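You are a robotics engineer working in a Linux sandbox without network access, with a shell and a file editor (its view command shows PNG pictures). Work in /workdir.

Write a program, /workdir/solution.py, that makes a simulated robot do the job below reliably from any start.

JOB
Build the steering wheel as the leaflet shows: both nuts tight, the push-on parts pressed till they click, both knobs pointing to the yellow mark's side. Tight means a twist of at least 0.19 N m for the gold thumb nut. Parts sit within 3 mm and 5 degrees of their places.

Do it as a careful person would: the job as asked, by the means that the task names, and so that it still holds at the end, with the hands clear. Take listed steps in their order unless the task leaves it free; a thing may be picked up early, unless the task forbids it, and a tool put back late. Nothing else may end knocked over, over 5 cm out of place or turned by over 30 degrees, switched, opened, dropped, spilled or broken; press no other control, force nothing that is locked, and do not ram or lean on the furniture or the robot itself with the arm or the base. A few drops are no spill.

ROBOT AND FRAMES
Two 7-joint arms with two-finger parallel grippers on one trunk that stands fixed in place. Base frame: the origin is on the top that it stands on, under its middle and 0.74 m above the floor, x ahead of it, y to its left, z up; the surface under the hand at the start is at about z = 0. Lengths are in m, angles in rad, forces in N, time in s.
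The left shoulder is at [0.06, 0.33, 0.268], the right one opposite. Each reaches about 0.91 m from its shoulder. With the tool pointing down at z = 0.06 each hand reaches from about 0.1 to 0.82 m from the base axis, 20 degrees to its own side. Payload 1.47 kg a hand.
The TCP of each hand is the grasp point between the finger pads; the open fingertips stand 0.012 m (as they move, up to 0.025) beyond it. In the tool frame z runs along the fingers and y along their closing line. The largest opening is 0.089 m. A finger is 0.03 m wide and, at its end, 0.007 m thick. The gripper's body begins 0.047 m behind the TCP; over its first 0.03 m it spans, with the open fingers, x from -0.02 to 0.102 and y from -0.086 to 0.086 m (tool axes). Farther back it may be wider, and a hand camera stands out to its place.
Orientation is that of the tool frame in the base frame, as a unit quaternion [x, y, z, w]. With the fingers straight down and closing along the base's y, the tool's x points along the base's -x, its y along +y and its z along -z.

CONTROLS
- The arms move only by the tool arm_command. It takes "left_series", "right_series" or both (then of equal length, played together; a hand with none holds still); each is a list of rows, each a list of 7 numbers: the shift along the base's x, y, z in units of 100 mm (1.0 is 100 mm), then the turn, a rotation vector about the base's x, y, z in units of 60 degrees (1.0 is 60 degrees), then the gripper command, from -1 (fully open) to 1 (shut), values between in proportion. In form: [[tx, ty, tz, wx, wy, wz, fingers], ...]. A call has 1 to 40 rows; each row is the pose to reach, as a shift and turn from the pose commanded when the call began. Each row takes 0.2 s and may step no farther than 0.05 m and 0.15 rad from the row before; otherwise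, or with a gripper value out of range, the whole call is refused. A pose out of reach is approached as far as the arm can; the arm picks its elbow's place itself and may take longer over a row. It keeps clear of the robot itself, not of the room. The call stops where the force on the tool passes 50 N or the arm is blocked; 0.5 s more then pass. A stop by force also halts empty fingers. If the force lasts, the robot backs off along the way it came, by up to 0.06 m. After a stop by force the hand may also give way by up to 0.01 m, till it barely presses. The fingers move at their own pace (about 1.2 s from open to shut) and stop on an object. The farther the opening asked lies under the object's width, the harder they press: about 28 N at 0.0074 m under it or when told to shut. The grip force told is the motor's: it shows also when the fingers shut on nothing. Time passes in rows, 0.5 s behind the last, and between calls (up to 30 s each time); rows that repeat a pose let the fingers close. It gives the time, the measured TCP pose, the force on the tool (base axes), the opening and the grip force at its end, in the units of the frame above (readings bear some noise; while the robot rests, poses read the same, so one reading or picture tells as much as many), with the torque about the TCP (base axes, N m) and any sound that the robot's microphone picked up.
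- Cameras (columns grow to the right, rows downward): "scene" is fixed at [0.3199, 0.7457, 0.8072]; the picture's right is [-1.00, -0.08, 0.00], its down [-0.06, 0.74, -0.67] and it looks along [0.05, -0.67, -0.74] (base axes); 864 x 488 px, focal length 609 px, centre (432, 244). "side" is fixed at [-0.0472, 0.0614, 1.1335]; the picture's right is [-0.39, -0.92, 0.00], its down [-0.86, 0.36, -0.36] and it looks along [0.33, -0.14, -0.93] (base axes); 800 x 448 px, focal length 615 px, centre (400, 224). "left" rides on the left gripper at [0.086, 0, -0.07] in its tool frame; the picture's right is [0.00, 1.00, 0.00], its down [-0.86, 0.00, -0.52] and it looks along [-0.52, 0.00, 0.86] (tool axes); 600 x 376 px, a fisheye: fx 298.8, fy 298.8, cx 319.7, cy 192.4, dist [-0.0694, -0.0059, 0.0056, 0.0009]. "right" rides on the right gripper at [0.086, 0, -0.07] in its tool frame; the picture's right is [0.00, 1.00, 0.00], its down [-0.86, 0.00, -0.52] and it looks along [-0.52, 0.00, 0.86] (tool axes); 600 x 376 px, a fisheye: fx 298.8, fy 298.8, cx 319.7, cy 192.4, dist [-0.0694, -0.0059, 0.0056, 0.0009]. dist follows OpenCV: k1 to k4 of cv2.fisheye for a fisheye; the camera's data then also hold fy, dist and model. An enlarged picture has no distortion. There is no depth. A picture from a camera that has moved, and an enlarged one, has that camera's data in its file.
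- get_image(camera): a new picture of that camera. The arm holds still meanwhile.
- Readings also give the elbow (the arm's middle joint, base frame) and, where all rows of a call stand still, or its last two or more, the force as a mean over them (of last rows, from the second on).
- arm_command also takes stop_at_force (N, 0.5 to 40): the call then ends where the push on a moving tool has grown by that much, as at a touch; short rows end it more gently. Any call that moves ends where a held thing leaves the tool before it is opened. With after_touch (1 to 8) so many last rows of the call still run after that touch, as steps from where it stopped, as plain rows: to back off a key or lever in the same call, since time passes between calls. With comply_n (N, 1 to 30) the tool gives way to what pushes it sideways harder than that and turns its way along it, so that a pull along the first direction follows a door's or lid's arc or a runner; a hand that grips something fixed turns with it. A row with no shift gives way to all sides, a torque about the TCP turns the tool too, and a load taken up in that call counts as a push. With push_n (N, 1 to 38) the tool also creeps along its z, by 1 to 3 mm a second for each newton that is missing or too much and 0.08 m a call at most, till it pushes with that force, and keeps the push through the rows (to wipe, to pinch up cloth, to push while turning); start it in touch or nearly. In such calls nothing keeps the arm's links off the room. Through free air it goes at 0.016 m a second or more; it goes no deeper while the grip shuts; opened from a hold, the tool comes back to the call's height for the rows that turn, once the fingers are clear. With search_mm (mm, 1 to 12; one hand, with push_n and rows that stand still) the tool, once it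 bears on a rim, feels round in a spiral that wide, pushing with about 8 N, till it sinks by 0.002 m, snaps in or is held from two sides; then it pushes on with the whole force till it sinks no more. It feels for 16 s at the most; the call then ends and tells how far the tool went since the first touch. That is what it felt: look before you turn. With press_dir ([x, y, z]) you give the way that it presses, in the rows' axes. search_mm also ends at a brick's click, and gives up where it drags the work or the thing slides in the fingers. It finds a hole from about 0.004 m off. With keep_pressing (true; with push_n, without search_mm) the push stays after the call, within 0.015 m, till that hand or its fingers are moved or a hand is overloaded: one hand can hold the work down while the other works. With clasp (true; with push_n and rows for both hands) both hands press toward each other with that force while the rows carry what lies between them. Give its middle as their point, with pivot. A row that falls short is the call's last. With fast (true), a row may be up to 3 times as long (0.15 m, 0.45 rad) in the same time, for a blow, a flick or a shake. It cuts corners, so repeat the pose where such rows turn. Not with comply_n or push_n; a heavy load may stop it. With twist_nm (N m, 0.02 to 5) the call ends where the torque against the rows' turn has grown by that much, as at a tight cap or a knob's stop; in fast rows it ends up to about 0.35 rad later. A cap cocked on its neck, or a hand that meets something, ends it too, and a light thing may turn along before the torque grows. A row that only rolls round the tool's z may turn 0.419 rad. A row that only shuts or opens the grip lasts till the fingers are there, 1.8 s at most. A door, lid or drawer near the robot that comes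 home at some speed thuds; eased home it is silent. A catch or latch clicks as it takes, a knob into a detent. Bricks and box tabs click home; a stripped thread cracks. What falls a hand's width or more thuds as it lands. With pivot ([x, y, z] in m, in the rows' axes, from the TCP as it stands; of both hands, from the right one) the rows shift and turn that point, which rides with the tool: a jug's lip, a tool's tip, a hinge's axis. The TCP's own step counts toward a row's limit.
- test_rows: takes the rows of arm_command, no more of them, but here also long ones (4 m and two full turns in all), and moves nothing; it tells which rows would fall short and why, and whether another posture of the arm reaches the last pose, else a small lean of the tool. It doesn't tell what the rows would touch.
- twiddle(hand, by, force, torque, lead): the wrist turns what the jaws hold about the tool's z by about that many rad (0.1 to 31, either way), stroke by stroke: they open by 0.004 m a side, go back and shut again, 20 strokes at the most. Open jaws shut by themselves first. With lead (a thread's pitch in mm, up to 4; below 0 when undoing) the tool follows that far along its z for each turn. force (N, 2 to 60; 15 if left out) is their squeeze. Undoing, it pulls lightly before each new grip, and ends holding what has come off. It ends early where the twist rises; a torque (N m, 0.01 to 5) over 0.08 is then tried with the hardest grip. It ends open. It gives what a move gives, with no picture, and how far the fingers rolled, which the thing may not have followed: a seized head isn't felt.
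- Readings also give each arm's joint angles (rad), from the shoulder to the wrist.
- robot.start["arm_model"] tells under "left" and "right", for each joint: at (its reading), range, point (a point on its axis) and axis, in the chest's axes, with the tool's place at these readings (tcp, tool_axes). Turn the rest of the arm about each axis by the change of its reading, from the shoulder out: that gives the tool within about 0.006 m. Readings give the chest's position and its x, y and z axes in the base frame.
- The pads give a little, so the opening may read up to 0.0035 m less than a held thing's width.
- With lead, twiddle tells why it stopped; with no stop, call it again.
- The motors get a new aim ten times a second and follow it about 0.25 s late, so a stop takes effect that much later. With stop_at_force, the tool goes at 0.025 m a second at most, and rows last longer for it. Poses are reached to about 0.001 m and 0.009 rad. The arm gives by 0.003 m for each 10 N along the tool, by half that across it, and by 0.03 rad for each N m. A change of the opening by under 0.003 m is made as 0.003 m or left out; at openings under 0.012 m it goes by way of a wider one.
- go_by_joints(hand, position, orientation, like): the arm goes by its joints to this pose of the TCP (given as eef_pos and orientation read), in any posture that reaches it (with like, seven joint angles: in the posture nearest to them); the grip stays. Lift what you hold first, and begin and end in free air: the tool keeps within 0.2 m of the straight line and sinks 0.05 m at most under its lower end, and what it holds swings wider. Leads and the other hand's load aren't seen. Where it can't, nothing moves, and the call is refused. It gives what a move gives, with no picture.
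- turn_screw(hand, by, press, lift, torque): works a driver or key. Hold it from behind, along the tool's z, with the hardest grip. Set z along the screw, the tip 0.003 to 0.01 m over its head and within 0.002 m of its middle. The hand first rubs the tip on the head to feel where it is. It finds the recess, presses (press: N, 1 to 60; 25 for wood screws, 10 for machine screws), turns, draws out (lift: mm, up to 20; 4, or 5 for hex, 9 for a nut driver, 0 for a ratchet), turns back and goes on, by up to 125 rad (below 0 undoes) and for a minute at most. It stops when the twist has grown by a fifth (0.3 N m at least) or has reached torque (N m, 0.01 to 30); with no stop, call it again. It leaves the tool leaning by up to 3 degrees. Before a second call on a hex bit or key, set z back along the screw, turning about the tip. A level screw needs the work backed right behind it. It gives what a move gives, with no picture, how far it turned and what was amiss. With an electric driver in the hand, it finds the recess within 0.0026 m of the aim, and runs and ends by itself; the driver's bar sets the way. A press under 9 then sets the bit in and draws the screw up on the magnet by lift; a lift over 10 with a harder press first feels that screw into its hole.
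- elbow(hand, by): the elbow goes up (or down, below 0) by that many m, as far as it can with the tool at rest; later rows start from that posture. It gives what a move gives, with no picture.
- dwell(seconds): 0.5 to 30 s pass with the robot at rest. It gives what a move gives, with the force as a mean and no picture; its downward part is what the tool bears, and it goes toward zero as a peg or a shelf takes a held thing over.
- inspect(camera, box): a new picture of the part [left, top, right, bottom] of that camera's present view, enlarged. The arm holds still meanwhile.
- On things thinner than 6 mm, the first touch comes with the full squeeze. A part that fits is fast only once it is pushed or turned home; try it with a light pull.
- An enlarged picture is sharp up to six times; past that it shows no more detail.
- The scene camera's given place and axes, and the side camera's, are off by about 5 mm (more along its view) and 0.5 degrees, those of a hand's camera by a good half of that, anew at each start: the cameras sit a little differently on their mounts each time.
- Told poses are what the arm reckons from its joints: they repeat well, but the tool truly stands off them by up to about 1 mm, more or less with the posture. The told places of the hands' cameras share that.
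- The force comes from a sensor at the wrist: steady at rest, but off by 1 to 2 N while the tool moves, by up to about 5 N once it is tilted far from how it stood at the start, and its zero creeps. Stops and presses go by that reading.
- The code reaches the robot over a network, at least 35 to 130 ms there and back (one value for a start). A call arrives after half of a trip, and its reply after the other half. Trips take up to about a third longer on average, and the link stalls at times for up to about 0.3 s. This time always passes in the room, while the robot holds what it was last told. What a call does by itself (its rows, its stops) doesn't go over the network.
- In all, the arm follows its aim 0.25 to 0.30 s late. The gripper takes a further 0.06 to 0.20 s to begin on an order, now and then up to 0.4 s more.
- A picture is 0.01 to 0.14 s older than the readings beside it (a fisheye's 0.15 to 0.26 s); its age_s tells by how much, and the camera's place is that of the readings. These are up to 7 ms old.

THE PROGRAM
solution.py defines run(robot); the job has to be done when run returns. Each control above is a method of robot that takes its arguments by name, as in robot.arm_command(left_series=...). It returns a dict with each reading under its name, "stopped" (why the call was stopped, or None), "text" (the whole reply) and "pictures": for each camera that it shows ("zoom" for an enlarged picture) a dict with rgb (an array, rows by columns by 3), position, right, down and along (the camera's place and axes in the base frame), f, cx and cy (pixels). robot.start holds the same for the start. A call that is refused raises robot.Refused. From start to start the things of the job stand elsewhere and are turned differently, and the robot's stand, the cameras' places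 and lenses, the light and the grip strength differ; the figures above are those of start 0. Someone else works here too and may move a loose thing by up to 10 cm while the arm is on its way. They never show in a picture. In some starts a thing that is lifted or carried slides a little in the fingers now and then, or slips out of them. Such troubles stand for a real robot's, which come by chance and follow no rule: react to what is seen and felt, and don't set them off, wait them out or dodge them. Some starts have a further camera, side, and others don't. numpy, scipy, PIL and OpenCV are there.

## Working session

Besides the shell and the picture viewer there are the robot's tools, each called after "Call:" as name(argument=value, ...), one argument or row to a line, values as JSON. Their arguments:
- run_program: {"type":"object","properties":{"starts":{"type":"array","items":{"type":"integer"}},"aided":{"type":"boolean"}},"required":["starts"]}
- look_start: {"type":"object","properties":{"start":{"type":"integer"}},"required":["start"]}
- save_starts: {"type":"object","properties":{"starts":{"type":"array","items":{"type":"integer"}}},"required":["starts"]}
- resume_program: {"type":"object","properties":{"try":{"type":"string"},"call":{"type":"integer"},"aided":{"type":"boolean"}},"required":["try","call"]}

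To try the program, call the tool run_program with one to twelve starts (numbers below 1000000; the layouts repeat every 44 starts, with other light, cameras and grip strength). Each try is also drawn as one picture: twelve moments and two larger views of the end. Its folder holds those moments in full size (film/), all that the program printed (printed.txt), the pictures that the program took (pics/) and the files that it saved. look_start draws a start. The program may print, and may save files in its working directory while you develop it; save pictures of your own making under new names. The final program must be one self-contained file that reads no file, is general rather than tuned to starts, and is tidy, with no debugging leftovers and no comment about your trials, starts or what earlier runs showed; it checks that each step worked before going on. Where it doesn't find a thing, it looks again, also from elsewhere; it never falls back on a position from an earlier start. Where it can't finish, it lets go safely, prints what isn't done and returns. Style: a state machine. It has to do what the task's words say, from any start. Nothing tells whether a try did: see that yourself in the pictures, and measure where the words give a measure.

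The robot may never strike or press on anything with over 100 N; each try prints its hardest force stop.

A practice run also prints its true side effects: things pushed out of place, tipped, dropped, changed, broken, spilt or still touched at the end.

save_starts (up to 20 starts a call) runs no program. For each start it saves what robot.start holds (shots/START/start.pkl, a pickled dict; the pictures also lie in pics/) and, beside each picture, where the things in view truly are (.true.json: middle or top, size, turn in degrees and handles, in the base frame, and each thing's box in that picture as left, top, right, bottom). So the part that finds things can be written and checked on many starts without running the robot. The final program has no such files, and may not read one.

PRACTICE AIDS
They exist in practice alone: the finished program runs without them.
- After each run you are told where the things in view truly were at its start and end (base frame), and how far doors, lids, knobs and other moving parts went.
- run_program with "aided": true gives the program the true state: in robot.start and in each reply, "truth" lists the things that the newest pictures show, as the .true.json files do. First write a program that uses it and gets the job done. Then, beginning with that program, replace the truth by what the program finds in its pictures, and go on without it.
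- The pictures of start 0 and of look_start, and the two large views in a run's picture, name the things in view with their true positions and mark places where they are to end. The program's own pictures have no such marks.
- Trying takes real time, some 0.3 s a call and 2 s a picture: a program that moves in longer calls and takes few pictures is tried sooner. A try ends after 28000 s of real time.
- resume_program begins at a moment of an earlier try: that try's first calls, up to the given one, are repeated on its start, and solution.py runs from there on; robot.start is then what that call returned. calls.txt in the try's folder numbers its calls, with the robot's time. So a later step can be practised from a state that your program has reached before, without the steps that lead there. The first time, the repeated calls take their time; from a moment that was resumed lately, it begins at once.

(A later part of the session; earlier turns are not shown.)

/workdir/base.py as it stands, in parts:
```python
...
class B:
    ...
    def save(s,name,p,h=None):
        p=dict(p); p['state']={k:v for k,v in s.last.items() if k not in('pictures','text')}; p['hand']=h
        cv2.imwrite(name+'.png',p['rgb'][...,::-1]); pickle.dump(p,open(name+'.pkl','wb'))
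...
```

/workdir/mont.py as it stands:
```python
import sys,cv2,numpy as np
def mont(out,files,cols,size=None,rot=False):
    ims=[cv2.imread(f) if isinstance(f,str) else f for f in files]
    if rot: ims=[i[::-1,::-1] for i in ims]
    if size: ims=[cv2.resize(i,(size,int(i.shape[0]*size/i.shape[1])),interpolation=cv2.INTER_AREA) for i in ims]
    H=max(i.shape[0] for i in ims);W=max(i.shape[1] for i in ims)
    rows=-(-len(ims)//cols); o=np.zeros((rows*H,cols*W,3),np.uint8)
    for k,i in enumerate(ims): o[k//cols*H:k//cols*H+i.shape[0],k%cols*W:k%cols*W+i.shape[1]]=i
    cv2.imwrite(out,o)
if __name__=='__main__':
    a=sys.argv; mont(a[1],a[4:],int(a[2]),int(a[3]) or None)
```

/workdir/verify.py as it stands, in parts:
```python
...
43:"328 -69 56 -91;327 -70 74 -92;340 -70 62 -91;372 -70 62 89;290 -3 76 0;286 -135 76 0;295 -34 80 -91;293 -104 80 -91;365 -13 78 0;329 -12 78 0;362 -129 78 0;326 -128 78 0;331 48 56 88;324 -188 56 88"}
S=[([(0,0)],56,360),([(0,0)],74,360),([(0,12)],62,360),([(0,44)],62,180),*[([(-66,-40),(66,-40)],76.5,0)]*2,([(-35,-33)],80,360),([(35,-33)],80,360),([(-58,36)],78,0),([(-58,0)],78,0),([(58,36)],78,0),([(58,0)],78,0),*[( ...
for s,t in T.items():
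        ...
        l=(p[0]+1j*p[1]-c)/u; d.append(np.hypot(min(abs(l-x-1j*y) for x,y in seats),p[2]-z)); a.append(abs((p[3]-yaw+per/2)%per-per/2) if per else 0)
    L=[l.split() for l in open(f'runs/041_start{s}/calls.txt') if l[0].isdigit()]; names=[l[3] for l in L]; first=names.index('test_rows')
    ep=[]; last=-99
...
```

Call:
run_program(
  starts=[180,184,186,165,170],
)

```text
start 180: the program ran to its end; ended at 1126 s after 505 calls; force stops 0; side effects: none; picture: runs/047_start180/film.png
truly, at the start (base frame, m): green circuit board middle [0.231, 0.288, 0.006], turned 1.0 degrees; aluminium face plate middle [0.417, -0.524, 0.008], turned 152.0 degrees; dash display middle [0.404, 0.177, 0.01], turned -132.0 degrees; shift light bar middle [0.266, 0.153, 0.006], turned -166.0 degrees; gold thumb nut middle [0.139, -0.253, 0.008], turned 95.0 degrees; gold thumb nut middle [0.267, -0.314, 0.008], turned 66.0 degrees; orange knob middle [0.67, -0.416, 0.009], turned -110.0 degrees; purple knob middle [0.53, 0.342, 0.009], turned 23.0 degrees; red button cap middle [0.234, -0.174, 0.007], turned 77.0 degrees; yellow button cap middle [0.229, -0.136, 0.007], turned -109.0 degrees; green button cap middle [0.49, -0.186, 0.007], turned -11.0 degrees; blue button cap middle [0.484, -0.318, 0.007], turned 23.0 degrees; red hand grip middle [0.376, 0.432, 0.01], turned 78.0 degrees; red hand grip middle [0.433, -0.256, 0.01], turned 78.0 degrees; carbon wheel plate middle [0.331, -0.07, 0.044], turned -90.0 degrees; leaflet middle [0.633, -0.054, 0.133], turned -89.0 degrees
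truly, at the end (base frame, m): green circuit board middle [0.327, -0.07, 0.056], turned -90.0 degrees; aluminium face plate middle [0.327, -0.071, 0.074], turned -90.0 degrees; dash display middle [0.339, -0.07, 0.062], turned -90.0 degrees; shift light bar middle [0.371, -0.07, 0.062], turned 90.0 degrees; gold thumb nut middle [0.288, -0.137, 0.077], turned 32.0 degrees; gold thumb nut middle [0.288, -0.005, 0.076], turned 45.0 degrees; orange knob middle [0.294, -0.036, 0.08], turned -90.0 degrees; purple knob middle [0.141, 0.34, 0.01], turned -173.0 degrees; red button cap middle [0.234, -0.174, 0.007], turned 77.0 degrees; yellow button cap middle [0.229, -0.136, 0.007], turned -109.0 degrees; green button cap middle [0.49, -0.186, 0.007], turned -11.0 degrees; blue button cap middle [0.484, -0.318, 0.007], turned 23.0 degrees; red hand grip middle [0.376, 0.432, 0.01], turned 78.0 degrees; red hand grip middle [0.433, -0.256, 0.01], turned 78.0 degrees
Not mounted: purple knob, red cap, yellow cap, green cap, blue cap, hand grip, hand grip

start 184: the program ran to its end; ended at 1602 s after 746 calls; force stops 0; side effects: none; picture: runs/047_start184/film.png
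truly, at the start (base frame, m): green circuit board middle [0.27, 0.303, 0.006], turned 140.0 degrees; aluminium face plate middle [0.344, -0.356, 0.008], turned 136.0 degrees; dash display middle [0.513, 0.049, 0.01], turned -60.0 degrees; shift light bar middle [0.73, 0.303, 0.006], turned -99.0 degrees; gold thumb nut middle [0.486, 0.189, 0.008], turned -107.0 degrees; gold thumb nut middle [0.148, -0.081, 0.008], turned -178.0 degrees; orange knob middle [0.511, -0.307, 0.009], turned -71.0 degrees; purple knob middle [0.424, 0.433, 0.009], turned -47.0 degrees; red button cap middle [0.505, -0.203, 0.007], turned 57.0 degrees; yellow button cap middle [0.269, 0.021, 0.007], turned 88.0 degrees; green button cap middle [0.488, -0.486, 0.007], turned 119.0 degrees; blue button cap middle [0.392, -0.547, 0.007], turned 96.0 degrees; red hand grip middle [0.375, 0.144, 0.01], turned -74.0 degrees; red hand grip middle [0.633, -0.393, 0.01], turned -44.0 degrees; leaflet middle [0.672, -0.083, 0.133], turned -90.0 degrees; carbon wheel plate middle [0.381, -0.07, 0.044], turned -90.0 degrees
truly, at the end (base frame, m): green circuit board middle [0.377, -0.07, 0.056], turned -90.0 degrees; aluminium face plate middle [0.378, -0.07, 0.074], turned -90.0 degrees; dash display middle [0.389, -0.07, 0.062], turned -90.0 degrees; shift light bar middle [0.421, -0.07, 0.062], turned -90.0 degrees; gold thumb nut middle [0.338, -0.004, 0.076], turned -124.0 degrees; gold thumb nut middle [0.337, -0.136, 0.077], turned 137.0 degrees; orange knob middle [0.345, -0.035, 0.08], turned -90.0 degrees; purple knob middle [0.345, -0.105, 0.08], turned -90.0 degrees; red button cap middle [0.414, -0.012, 0.078], turned 87.0 degrees; yellow button cap middle [0.378, -0.012,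 0.078], turned 75.0 degrees; green button cap middle [0.414, -0.128, 0.078], turned -153.0 degrees; blue button cap middle [0.358, -0.121, 0.078], turned 131.0 degrees; red hand grip middle [0.375, 0.144, 0.01], turned -74.0 degrees; red hand grip middle [0.633, -0.393, 0.01], turned -44.0 degrees
Not mounted: blue cap, hand grip, hand grip

start 186: the program ran to its end; ended at 1178 s after 609 calls; force stops 0; side effects: none; picture: runs/047_start186/film.png
truly, at the start (base frame, m): green circuit board middle [0.656, 0.437, 0.006], turned -121.0 degrees; aluminium face plate middle [0.416, -0.231, 0.008], turned 5.0 degrees; dash display middle [0.127, 0.221, 0.01], turned 106.0 degrees; shift light bar middle [0.309, 0.146, 0.006], turned -10.0 degrees; gold thumb nut middle [0.296, -0.186, 0.008], turned 177.0 degrees; gold thumb nut middle [0.538, 0.086, 0.008], turned -88.0 degrees; orange knob middle [0.26, -0.454, 0.009], turned -41.0 degrees; purple knob middle [0.53, 0.376, 0.009], turned -6.0 degrees; red button cap middle [0.665, -0.272, 0.007], turned -1.0 degrees; yellow button cap middle [0.253, -0.11, 0.007], turned -159.0 degrees; green button cap middle [0.202, -0.257, 0.007], turned -83.0 degrees; blue button cap middle [0.426, -0.47, 0.007], turned 150.0 degrees; red hand grip middle [0.456, 0.305, 0.01], turned -86.0 degrees; red hand grip middle [0.462, -0.352, 0.01], turned 77.0 degrees; carbon wheel plate middle [0.381, -0.02, 0.044], turned -90.0 degrees; leaflet middle [0.672, -0.017, 0.133], turned -91.0 degrees
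truly, at the end (base frame, m): green circuit board middle [0.378, -0.021, 0.056], turned -92.0 degrees; aluminium face plate middle [0.378, -0.02, 0.074], turned -92.0 degrees; dash display middle [0.39, -0.021, 0.062], turned -92.0 degrees; shift light bar middle [0.421, -0.022, 0.062], turned -92.0 degrees; gold thumb nut middle [0.336, -0.084, 0.076], turned 127.0 degrees; gold thumb nut middle [0.34, 0.047, 0.076], turned -59.0 degrees; orange knob middle [0.346, 0.017, 0.08], turned -93.0 degrees; purple knob middle [0.344, -0.053, 0.08], turned -92.0 degrees; red button cap middle [0.416, 0.037, 0.078], turned 13.0 degrees; yellow button cap middle [0.38, 0.038, 0.078], turned -148.0 degrees; green button cap middle [0.412, -0.079, 0.078], turned -69.0 degrees; blue button cap middle [0.376, -0.078, 0.078], turned -93.0 degrees; red hand grip middle [0.382, 0.098, 0.056], turned -92.0 degrees; red hand grip middle [0.374, -0.138, 0.056], turned 88.0 degrees
The steering wheel is built.

start 165: the program ran to its end; ended at 1185 s after 627 calls; force stops 0; side effects: none; picture: runs/047_start165/film.png
truly, at the start (base frame, m): green circuit board middle [0.42, 0.32, 0.006], turned 91.0 degrees; aluminium face plate middle [0.348, -0.292, 0.008], turned -115.0 degrees; dash display middle [0.25, -0.017, 0.01], turned 79.0 degrees; shift light bar middle [0.134, 0.025, 0.006], turned -86.0 degrees; gold thumb nut middle [0.168, -0.144, 0.008], turned -17.0 degrees; gold thumb nut middle [0.531, 0.039, 0.008], turned -145.0 degrees; orange knob middle [0.476, -0.143, 0.009], turned -98.0 degrees; purple knob middle [0.209, 0.469, 0.009], turned -121.0 degrees; red button cap middle [0.533, -0.215, 0.007], turned 133.0 degrees;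 yellow button cap middle [0.225, 0.103, 0.007], turned -140.0 degrees; green button cap middle [0.478, -0.087, 0.007], turned -58.0 degrees; blue button cap middle [0.535, 0.112, 0.007], turned 96.0 degrees; red hand grip middle [0.437, 0.513, 0.01], turned 83.0 degrees; red hand grip middle [0.548, -0.337, 0.01], turned 98.0 degrees; carbon wheel plate middle [0.382, 0.08, 0.044], turned -90.0 degrees; leaflet middle [0.676, 0.086, 0.133], turned -89.0 degrees
truly, at the end (base frame, m): green circuit board middle [0.377, 0.08, 0.056], turned -88.0 degrees; aluminium face plate middle [0.378, 0.08, 0.074], turned -89.0 degrees; dash display middle [0.389, 0.08, 0.062], turned -89.0 degrees; shift light bar middle [0.421, 0.081, 0.062], turned 92.0 degrees; gold thumb nut middle [0.336, 0.145, 0.076], turned -68.0 degrees; gold thumb nut middle [0.34, 0.013, 0.076], turned -179.0 degrees; orange knob middle [0.344, 0.114, 0.08], turned -89.0 degrees; purple knob middle [0.346, 0.044, 0.08], turned -89.0 degrees; red button cap middle [0.413, 0.139, 0.078], turned -151.0 degrees; yellow button cap middle [0.377, 0.138, 0.078], turned -156.0 degrees; green button cap middle [0.415, 0.023, 0.078], turned -70.0 degrees; blue button cap middle [0.379, 0.022, 0.078], turned 68.0 degrees; red hand grip middle [0.375, 0.198, 0.056], turned 91.0 degrees; red hand grip middle [0.381, -0.038, 0.056], turned 92.0 degrees
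The steering wheel is built.

start 170: the program ran to its end; ended at 1093 s after 606 calls; force stops 0; side effects: none; picture: runs/047_start170/film.png
truly, at the start (base frame, m): green circuit board middle [0.377, 0.58, 0.006], turned 16.0 degrees; aluminium face plate middle [0.383, -0.16, 0.008], turned -61.0 degrees; dash display middle [0.236, 0.218, 0.01], turned -113.0 degrees; shift light bar middle [0.208, 0.37, 0.006], turned 11.0 degrees; gold thumb nut middle [0.498, 0.096, 0.008], turned 167.0 degrees; gold thumb nut middle [0.503, 0.182, 0.008], turned 85.0 degrees; orange knob middle [0.626, -0.173, 0.009], turned -45.0 degrees; purple knob middle [0.485, 0.402, 0.009], turned -35.0 degrees; red button cap middle [0.253, 0.105, 0.007], turned 8.0 degrees; yellow button cap middle [0.258, -0.148, 0.007], turned -58.0 degrees; green button cap middle [0.223, 0.061, 0.007], turned -103.0 degrees; blue button cap middle [0.278, 0.012, 0.007], turned -44.0 degrees; red hand grip middle [0.365, 0.348, 0.01], turned -163.0 degrees; red hand grip middle [0.081, -0.121, 0.01], turned 63.0 degrees; carbon wheel plate middle [0.382, 0.13, 0.044], turned -90.0 degrees; leaflet middle [0.637, 0.143, 0.133], turned -90.0 degrees
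truly, at the end (base frame, m): green circuit board middle [0.377, 0.131, 0.056], turned -89.0 degrees; aluminium face plate middle [0.377, 0.13, 0.074], turned -90.0 degrees; dash display middle [0.389, 0.131, 0.062], turned -89.0 degrees; shift light bar middle [0.421, 0.131, 0.062], turned -89.0 degrees; gold thumb nut middle [0.339, 0.063, 0.077], turned -173.0 degrees; gold thumb nut middle [0.337, 0.195, 0.076], turned 119.0 degrees; orange knob middle [0.344, 0.165, 0.08], turned -89.0 degrees; purple knob middle [0.345, 0.095, 0.08], turned -89.0 degrees; red button cap middle [0.413, 0.189, 0.078], turned 38.0 degrees; yellow button cap middle [0.377, 0.188, 0.078], turned 32.0 degrees; green button cap middle [0.414, 0.073, 0.078], turned -104.0 degrees; blue button cap middle [0.378, 0.072, 0.078], turned -45.0 degrees; red hand grip middle [0.376, 0.248, 0.056], turned 91.0 degrees; red hand grip middle [0.379, 0.012, 0.056], turned 91.0 degrees
The steering wheel is built.
```

```bash
cd /workdir; for s in 180 184; do echo == $s; cat runs/047_start$s/printed.txt; grep -c . runs/047_start$s/calls.txt; grep -n get_image runs/047_start$s/calls.txt | awk -F: '{printf "%s ", $1}'; echo; done; sed -n '340,505p' runs/047_start180/calls.txt | awk '{printf "%s:%s:%s ", $1,$2,substr($4,1,5)}'; echo; cat /tmp/mont2.py; cat /tmp/mont.py
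```

```text
== 180
Not mounted: purple knob, red cap, yellow cap, green cap, blue cap, hand grip, hand grip
505
7 24 25 31 103 117 124 434 438 442 462 465 468 471 474 478 482 486 490 494 498 502 
== 184
Not mounted: blue cap, hand grip, hand grip
746
7 8 22 23 26 455 460 465 469 473 477 480 483 486 489 492 496 500 504 507 510 513 517 520 523 527 531 534 537 540 543 547 549 551 556 560 564 565 568 571 574 577 581 585 589 592 595 599 602 606 609 613 618 621 624 627 631 635 639 641 642 649 653 657 661 665 668 671 674 677 681 685 689 693 696 699 702 705 708 711 715 718 721 725 728 731 735 739 741 742 
340:629.4:dwell 341:629.5:inspe 342:629.9:test_ 343:630.7:arm_c 344:632.7:arm_c 345:634.0:arm_c 346:635.2:arm_c 347:635.4:test_ 348:640.8:arm_c 349:641.8:dwell 350:641.9:inspe 351:643.6:arm_c 352:646.0:arm_c 353:652.3:arm_c 354:714.2:twidd 355:772.7:twidd 356:773.5:arm_c 357:774.2:arm_c 358:775.2:arm_c 359:776.3:dwell 360:776.3:inspe 361:780.9:arm_c 362:786.5:go_by 363:789.1:arm_c 364:790.1:dwell 365:790.2:inspe 366:792.6:arm_c 367:793.7:arm_c 368:794.8:dwell 369:794.9:inspe 370:795.6:test_ 371:796.3:arm_c 372:798.3:arm_c 373:799.7:arm_c 374:800.9:arm_c 375:801.0:test_ 376:803.3:arm_c 377:805.9:arm_c 378:807.1:arm_c 379:808.5:arm_c 380:809.6:arm_c 381:810.7:dwell 382:810.8:inspe 383:813.6:go_by 384:814.7:dwell 385:814.8:inspe 386:816.9:arm_c 387:818.0:arm_c 388:819.1:dwell 389:819.2:inspe 390:819.7:test_ 391:820.5:arm_c 392:822.5:arm_c 393:823.9:arm_c 394:825.0:arm_c 395:825.2:test_ 396:832.6:arm_c 397:833.7:dwell 398:833.7:inspe 399:835.6:arm_c 400:838.5:arm_c 401:840.0:arm_c 402:840.7:arm_c 403:841.5:arm_c 404:842.7:arm_c 405:843.7:dwell 406:843.8:inspe 407:846.0:arm_c 408:847.0:arm_c 409:849.2:arm_c 410:850.4:arm_c 411:851.3:arm_c 412:852.0:arm_c 413:853.6:arm_c 414:854.7:dwell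 415:854.7:inspe 416:858.1:go_by 417:859.9:go_by 418:862.7:go_by 419:863.8:dwell 420:863.9:inspe 421:866.3:arm_c 422:867.3:arm_c 423:868.3:dwell 424:868.4:inspe 425:869.1:test_ 426:869.9:arm_c 427:871.9:arm_c 428:873.3:arm_c 429:874.4:arm_c 430:874.6:test_ 431:879.8:arm_c 432:881.4:arm_c 433:882.4:dwell 434:882.5:get_i 435:882.8:inspe 436:885.8:go_by 437:886.8:dwell 438:886.9:get_i 439:887.3:inspe 440:905.6:go_by 441:906.6:dwell 442:906.7:get_i 443:907.1:inspe 444:909.6:arm_c 445:912.5:go_by 446:914.7:arm_c 447:915.8:dwell 448:915.8:inspe 449:918.2:arm_c 450:919.2:arm_c 451:920.2:dwell 452:920.3:inspe 453:921.1:test_ 454:921.9:arm_c 455:923.9:arm_c 456:925.3:arm_c 457:926.5:arm_c 458:926.6:test_ 459:930.6:arm_c 460:932.2:arm_c 461:933.2:dwell 462:933.3:get_i 463:934.8:go_by 464:935.9:dwell 465:935.9:get_i 466:938.2:go_by 467:939.2:dwell 468:939.3:get_i 469:942.1:go_by 470:943.1:dwell 471:943.2:get_i 472:947.4:go_by 473:948.4:dwell 474:948.5:get_i 475:948.9:inspe 476:968.9:go_by 477:970.0:dwell 478:970.0:get_i 479:970.4:inspe 480:991.0:go_by 481:992.0:dwell 482:992.1:get_i 483:992.5:inspe 484:1012.8:go_by 485:1013.9:dwell 486:1014.0:get_i 487:1014.4:inspe 488:1038.9:go_by 489:1039.9:dwell 490:1040.0:get_i 491:1040.4:inspe 492:1043.6:go_by 493:1044.7:dwell 494:1044.7:get_i 495:1045.2:inspe 496:1073.2:go_by 497:1074.3:dwell 498:1074.4:get_i 499:1074.8:inspe 500:1096.5:go_by 501:1097.5:dwell 502:1097.6:get_i 503:1097.9:inspe 504:1123.6:go_by 505:1125.5:go_by 
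import sys,os,glob
from PIL import Image, ImageDraw
run,out,a0,a1=sys.argv[1],sys.argv[2],int(sys.argv[3]),int(sys.argv[4])
calls=[l.split() for l in open(f'{run}/calls.txt')]
pc=[c for c in calls if c and c[-1] in('inspect','get_image')]
pics=[p for p in sorted(glob.glob(f'{run}/pics/*.png'),key=lambda p:int(os.path.basename(p).split('_')[0])) if not os.path.basename(p).startswith('000')]
print(len(pc),len(pics))
sel=[(c,p) for c,p in zip(pc,pics) if a0<=int(c[0])<=a1]
W=H=170; n=12
im=Image.new('RGB',(W*n,H*((len(sel)+n-1)//n)))
for i,(c,p) in enumerate(sel):
    a=Image.open(p).convert('RGB'); a.thumbnail((W,H))
    ImageDraw.Draw(a).text((3,3),f'{c[0]} {c[1]}',fill=(255,255,0))
    im.paste(a,((i%n)*W,(i//n)*H))
im.save(out)
import sys,os,glob,re
from PIL import Image, ImageDraw
def mont(run, kinds_from, kinds_to, out):
    calls=[l.split() for l in open(f'{run}/calls.txt')]
    pc=[c for c in calls if c and c[-1] in('inspect','get_image')]
    pics=[p for p in sorted(glob.glob(f'{run}/pics/*.png'),key=lambda p:int(os.path.basename(p).split('_')[0])) if not os.path.basename(p).startswith('000')]
    print(run,len(pc),len(pics))
    sel=[(c,p) for c,p in zip(pc,pics) if kinds_from<=int(c[0])<=kinds_to]
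    W,H=480,360
    im=Image.new('RGB',(W*4,H*((len(sel)+3)//4)))
    for i,(c,p) in enumerate(sel):
        a=Image.open(p).convert('RGB'); a.thumbnail((W,H))
        ImageDraw.Draw(a).text((4,4),f'{c[0]} {c[1]} {os.path.basename(p)}',fill=(255,255,0))
        im.paste(a,((i%4)*W,(i//4)*H))
    im.save(out)
mont(sys.argv[1],int(sys.argv[2]),int(sys.argv[3]),sys.argv[4])
```

View /workdir/runs/047_start180/film.png

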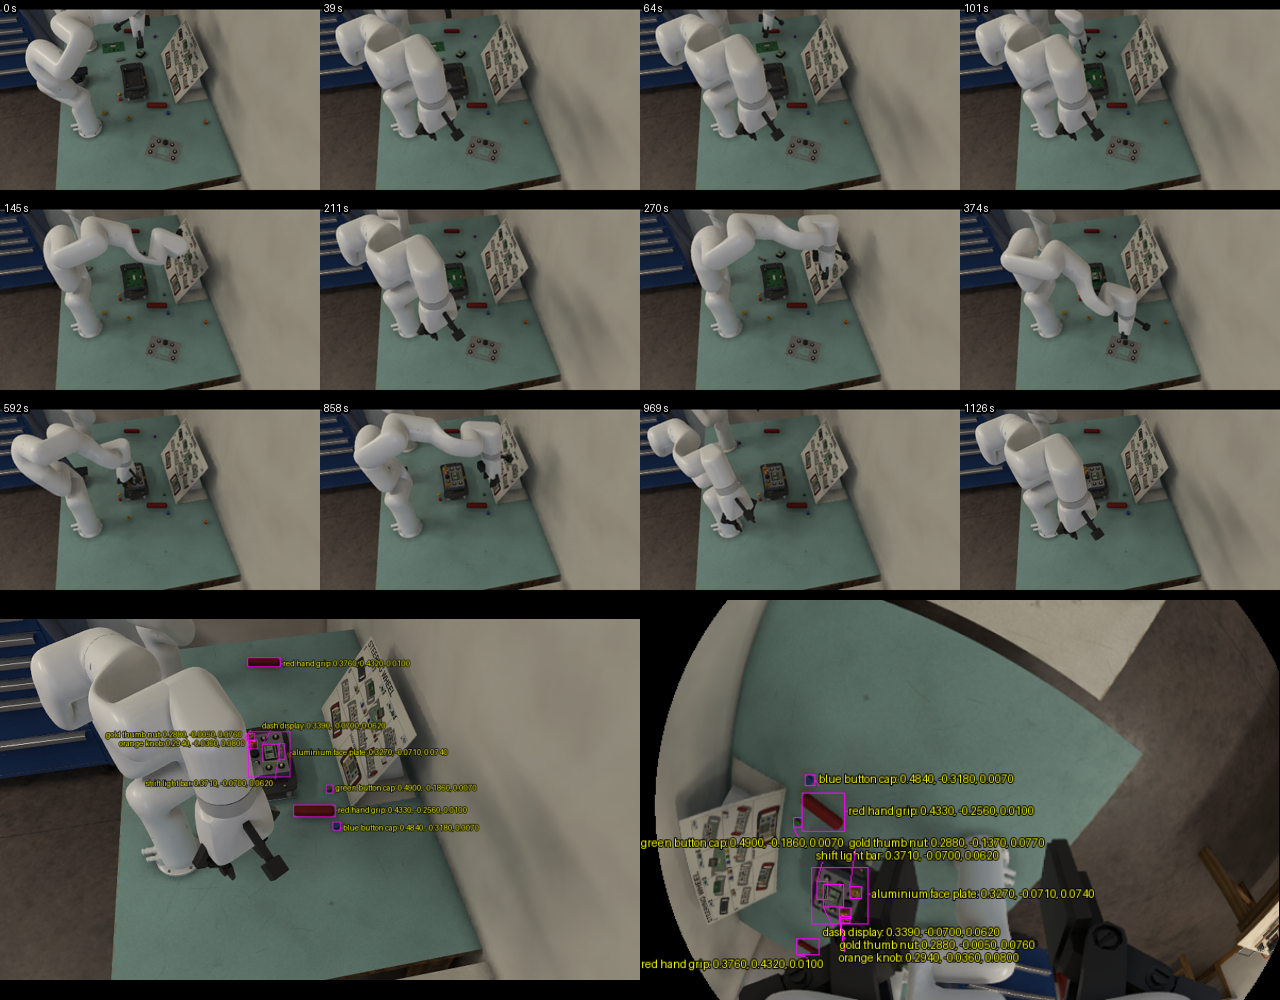

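```bash
cd /workdir; python3 /tmp/mont2.py runs/047_start180 v/m180.png 415 505; python3 /tmp/mont2.py runs/047_start184 v/m184.png 545 746;  sed -n '600,665p' runs/047_start184/calls.txt | awk '{printf "%s:%s:%s ", $1,$2,substr($4,1,5)}'
```

```text
121 121
204 204
600:1225.5:go_by 601:1226.5:dwell 602:1226.6:get_i 603:1229.9:go_by 604:1232.0:go_by 605:1233.0:dwell 606:1233.1:get_i 607:1236.8:go_by 608:1237.9:dwell 609:1238.0:get_i 610:1241.8:go_by 611:1244.7:go_by 612:1245.8:dwell 613:1245.9:get_i 614:1249.5:go_by 615:1252.1:go_by 616:1253.7:arm_c 617:1254.8:dwell 618:1254.9:get_i 619:1260.4:go_by 620:1261.5:dwell 621:1261.5:get_i 622:1266.0:go_by 623:1267.1:dwell 624:1267.1:get_i 625:1270.4:go_by 626:1271.5:dwell 627:1271.5:get_i 628:1274.4:go_by 629:1276.1:go_by 630:1277.2:dwell 631:1277.3:get_i 632:1277.7:inspe 633:1287.1:go_by 634:1288.2:dwell 635:1288.3:get_i 636:1288.7:inspe 637:1297.7:go_by 638:1298.8:dwell 639:1298.8:get_i 640:1299.2:inspe 641:1305.3:get_i 642:1305.7:get_i 643:1306.0:inspe 644:1319.2:go_by 645:1321.2:go_by 646:1323.5:go_by 647:1324.6:dwell 648:1324.6:inspe 649:1354.7:get_i 650:1355.2:inspe 651:1385.5:go_by 652:1386.5:dwell 653:1386.6:get_i 654:1387.0:inspe 655:1396.4:go_by 656:1397.5:dwell 657:1397.6:get_i 658:1397.9:inspe 659:1408.4:go_by 660:1409.5:dwell 661:1409.6:get_i 662:1410.0:inspe 663:1421.7:go_by 664:1422.8:dwell 665:1422.9:get_i 
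```

View /workdir/v/m180.png

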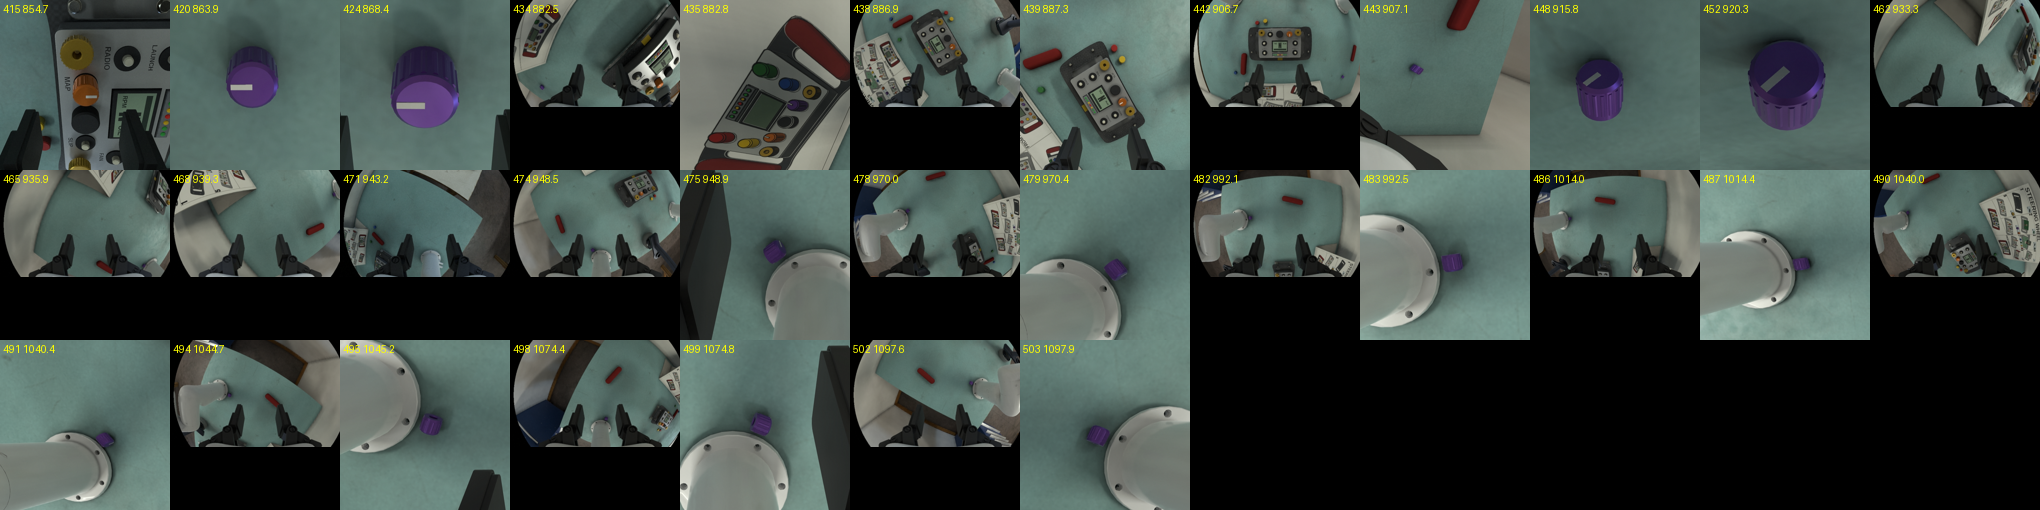

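View /workdir/v/m184.png

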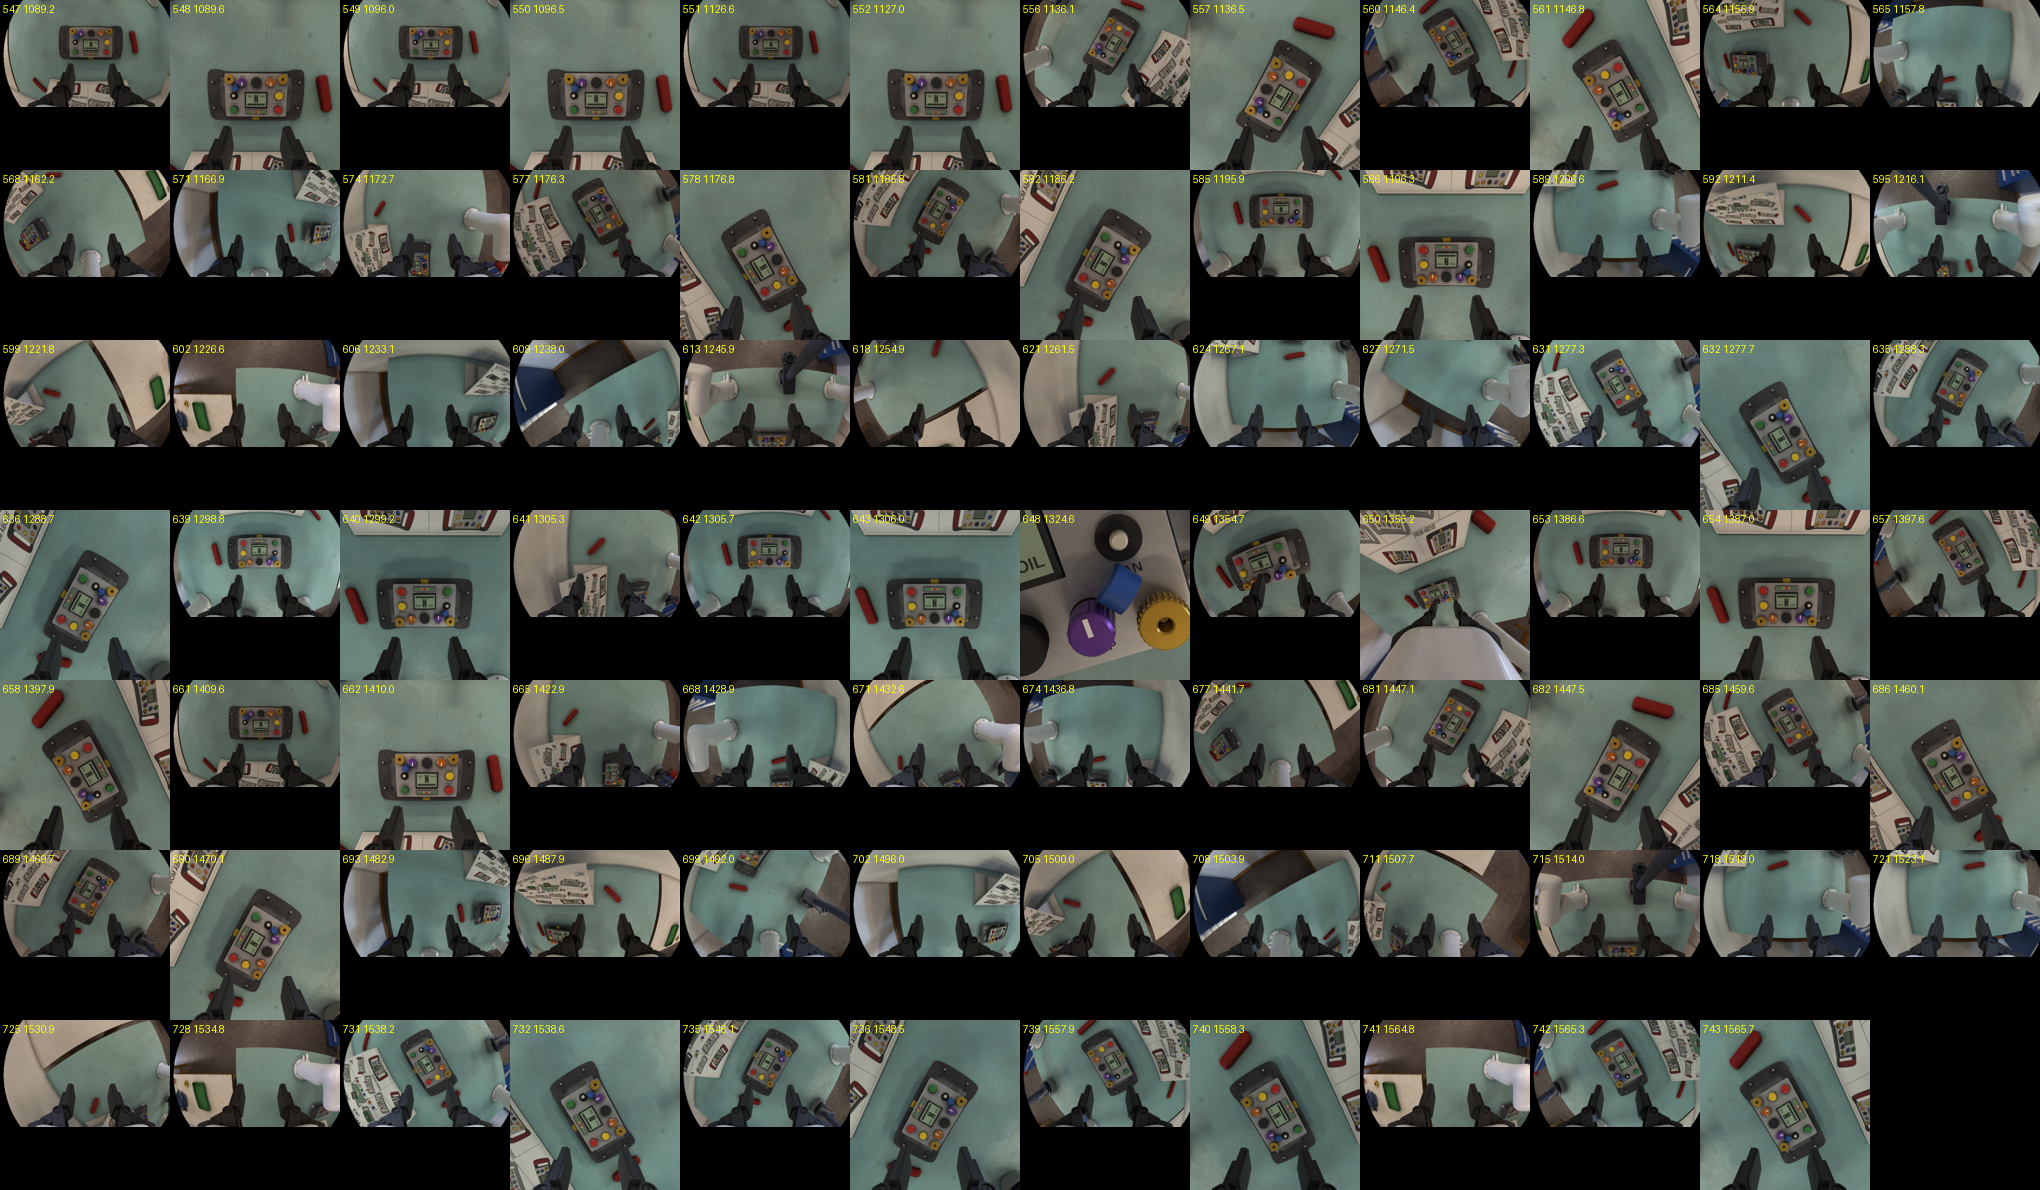

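```bash
cd /workdir; python3 - <<'E'
import re
s=open('verify.py').read()
T='''T={"046_start142":"378 -21 56 -91;378 -20 74 -91;390 -21 62 -91;422 -22 62 -91;337 -85 77 0;339 47 76 0;345 15 80 -91;344 -55 80 -92;415 37 78 0;379 38 78 0;412 -79 78 0;377 -78 78 0;380 98 56 -91;376 -138 56 89",
"046_start136":"328 -70 56 -91;328 -69 74 -91;340 -70 62 -91;372 -70 62 -91;289 -4 76 0;287 -136 76 0;296 -34 80 -90;295 -104 80 -91;365 -12 78 0;329 -11 78 0;364 -128 78 0;328 -127 78 0;329 48 56 89;326 -188 56 90",
"047_start186":"378 -21 56 -92;378 -20 74 -92;390 -21 62 -92;421 -22 62 -92;336 -84 76 0;340 47 76 0;346 17 80 -93;344 -53 80 -92;416 37 78 0;380 38 78 0;412 -79 78 0;376 -78 78 0;382 98 56 -92;374 -138 56 88",
"047_start165":"377 80 56 -88;378 80 74 -89;389 80 62 -89;421 81 62 92;336 145 76 0;340 13 76 0;344 114 80 -89;346 44 80 -89;413 139 78 0;377 138 78 0;415 23 78 0;379 22 78 0;375 198 56 91;381 -38 56 92",
"047_start170":"377 131 56 -89;377 130 74 -90;389 131 62 -89;421 131 62 -89;339 63 77 0;337 195 76 0;344 165 80 -89;345 95 80 -89;413 189 78 0;377 188 78 0;414 73 78 0;378 72 78 0;376 248 56 91;379 12 56 91"}
'''
s=s[:s.index('T={')]+T+s[s.index('S=[([(0,0)]'):]
exec(s.replace("runs/041_start{s}","runs/{s}"))
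E
python3 /tmp/mont2.py runs/046_start136 v/a.png 380 450 >/dev/null; python3 /tmp/mont2.py runs/047_start184 v/b.png 435 466 >/dev/null
python3 - <<'E'
from PIL import Image
a,b=Image.open('/workdir/v/a.png'),Image.open('/workdir/v/b.png')
im=Image.new('RGB',(a.width,a.height+b.height+10)); im.paste(a,(0,0)); im.paste(b,(0,a.height+10)); im.save('/workdir/v/ab.png')
E
md5sum solution.py solution_v3.py; grep -nE "open\(|pickle|truth|runs/" solution.py
```

```text
046_start142 worst 1.3 mm 1.0 deg twiddles 4
046_start136 worst 1.6 mm 0.7 deg twiddles 4 
     (396, '833.6', 'dwel insp arm_ arm_ dwel insp')
047_start186 worst 1.1 mm 1.1 deg twiddles 5
047_start165 worst 1.0 mm 0.5 deg twiddles 5 
     (76, '104.3', 'arm_ dwel insp arm_ dwel insp')
047_start170 worst 1.1 mm 0.7 deg twiddles 4
63132e1a407e7ac689d52da4c2916e47  solution.py
63132e1a407e7ac689d52da4c2916e47  solution_v3.py
```

View /workdir/v/ab.png

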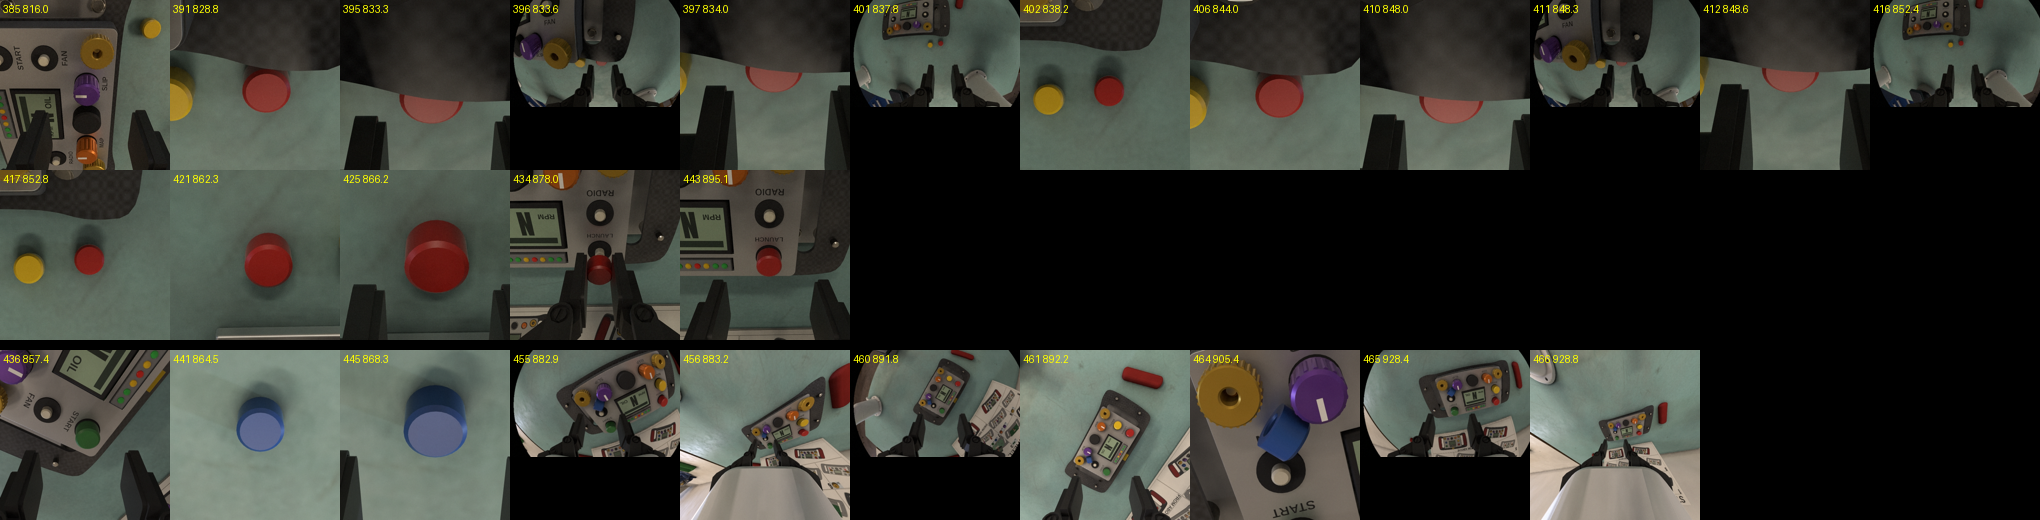

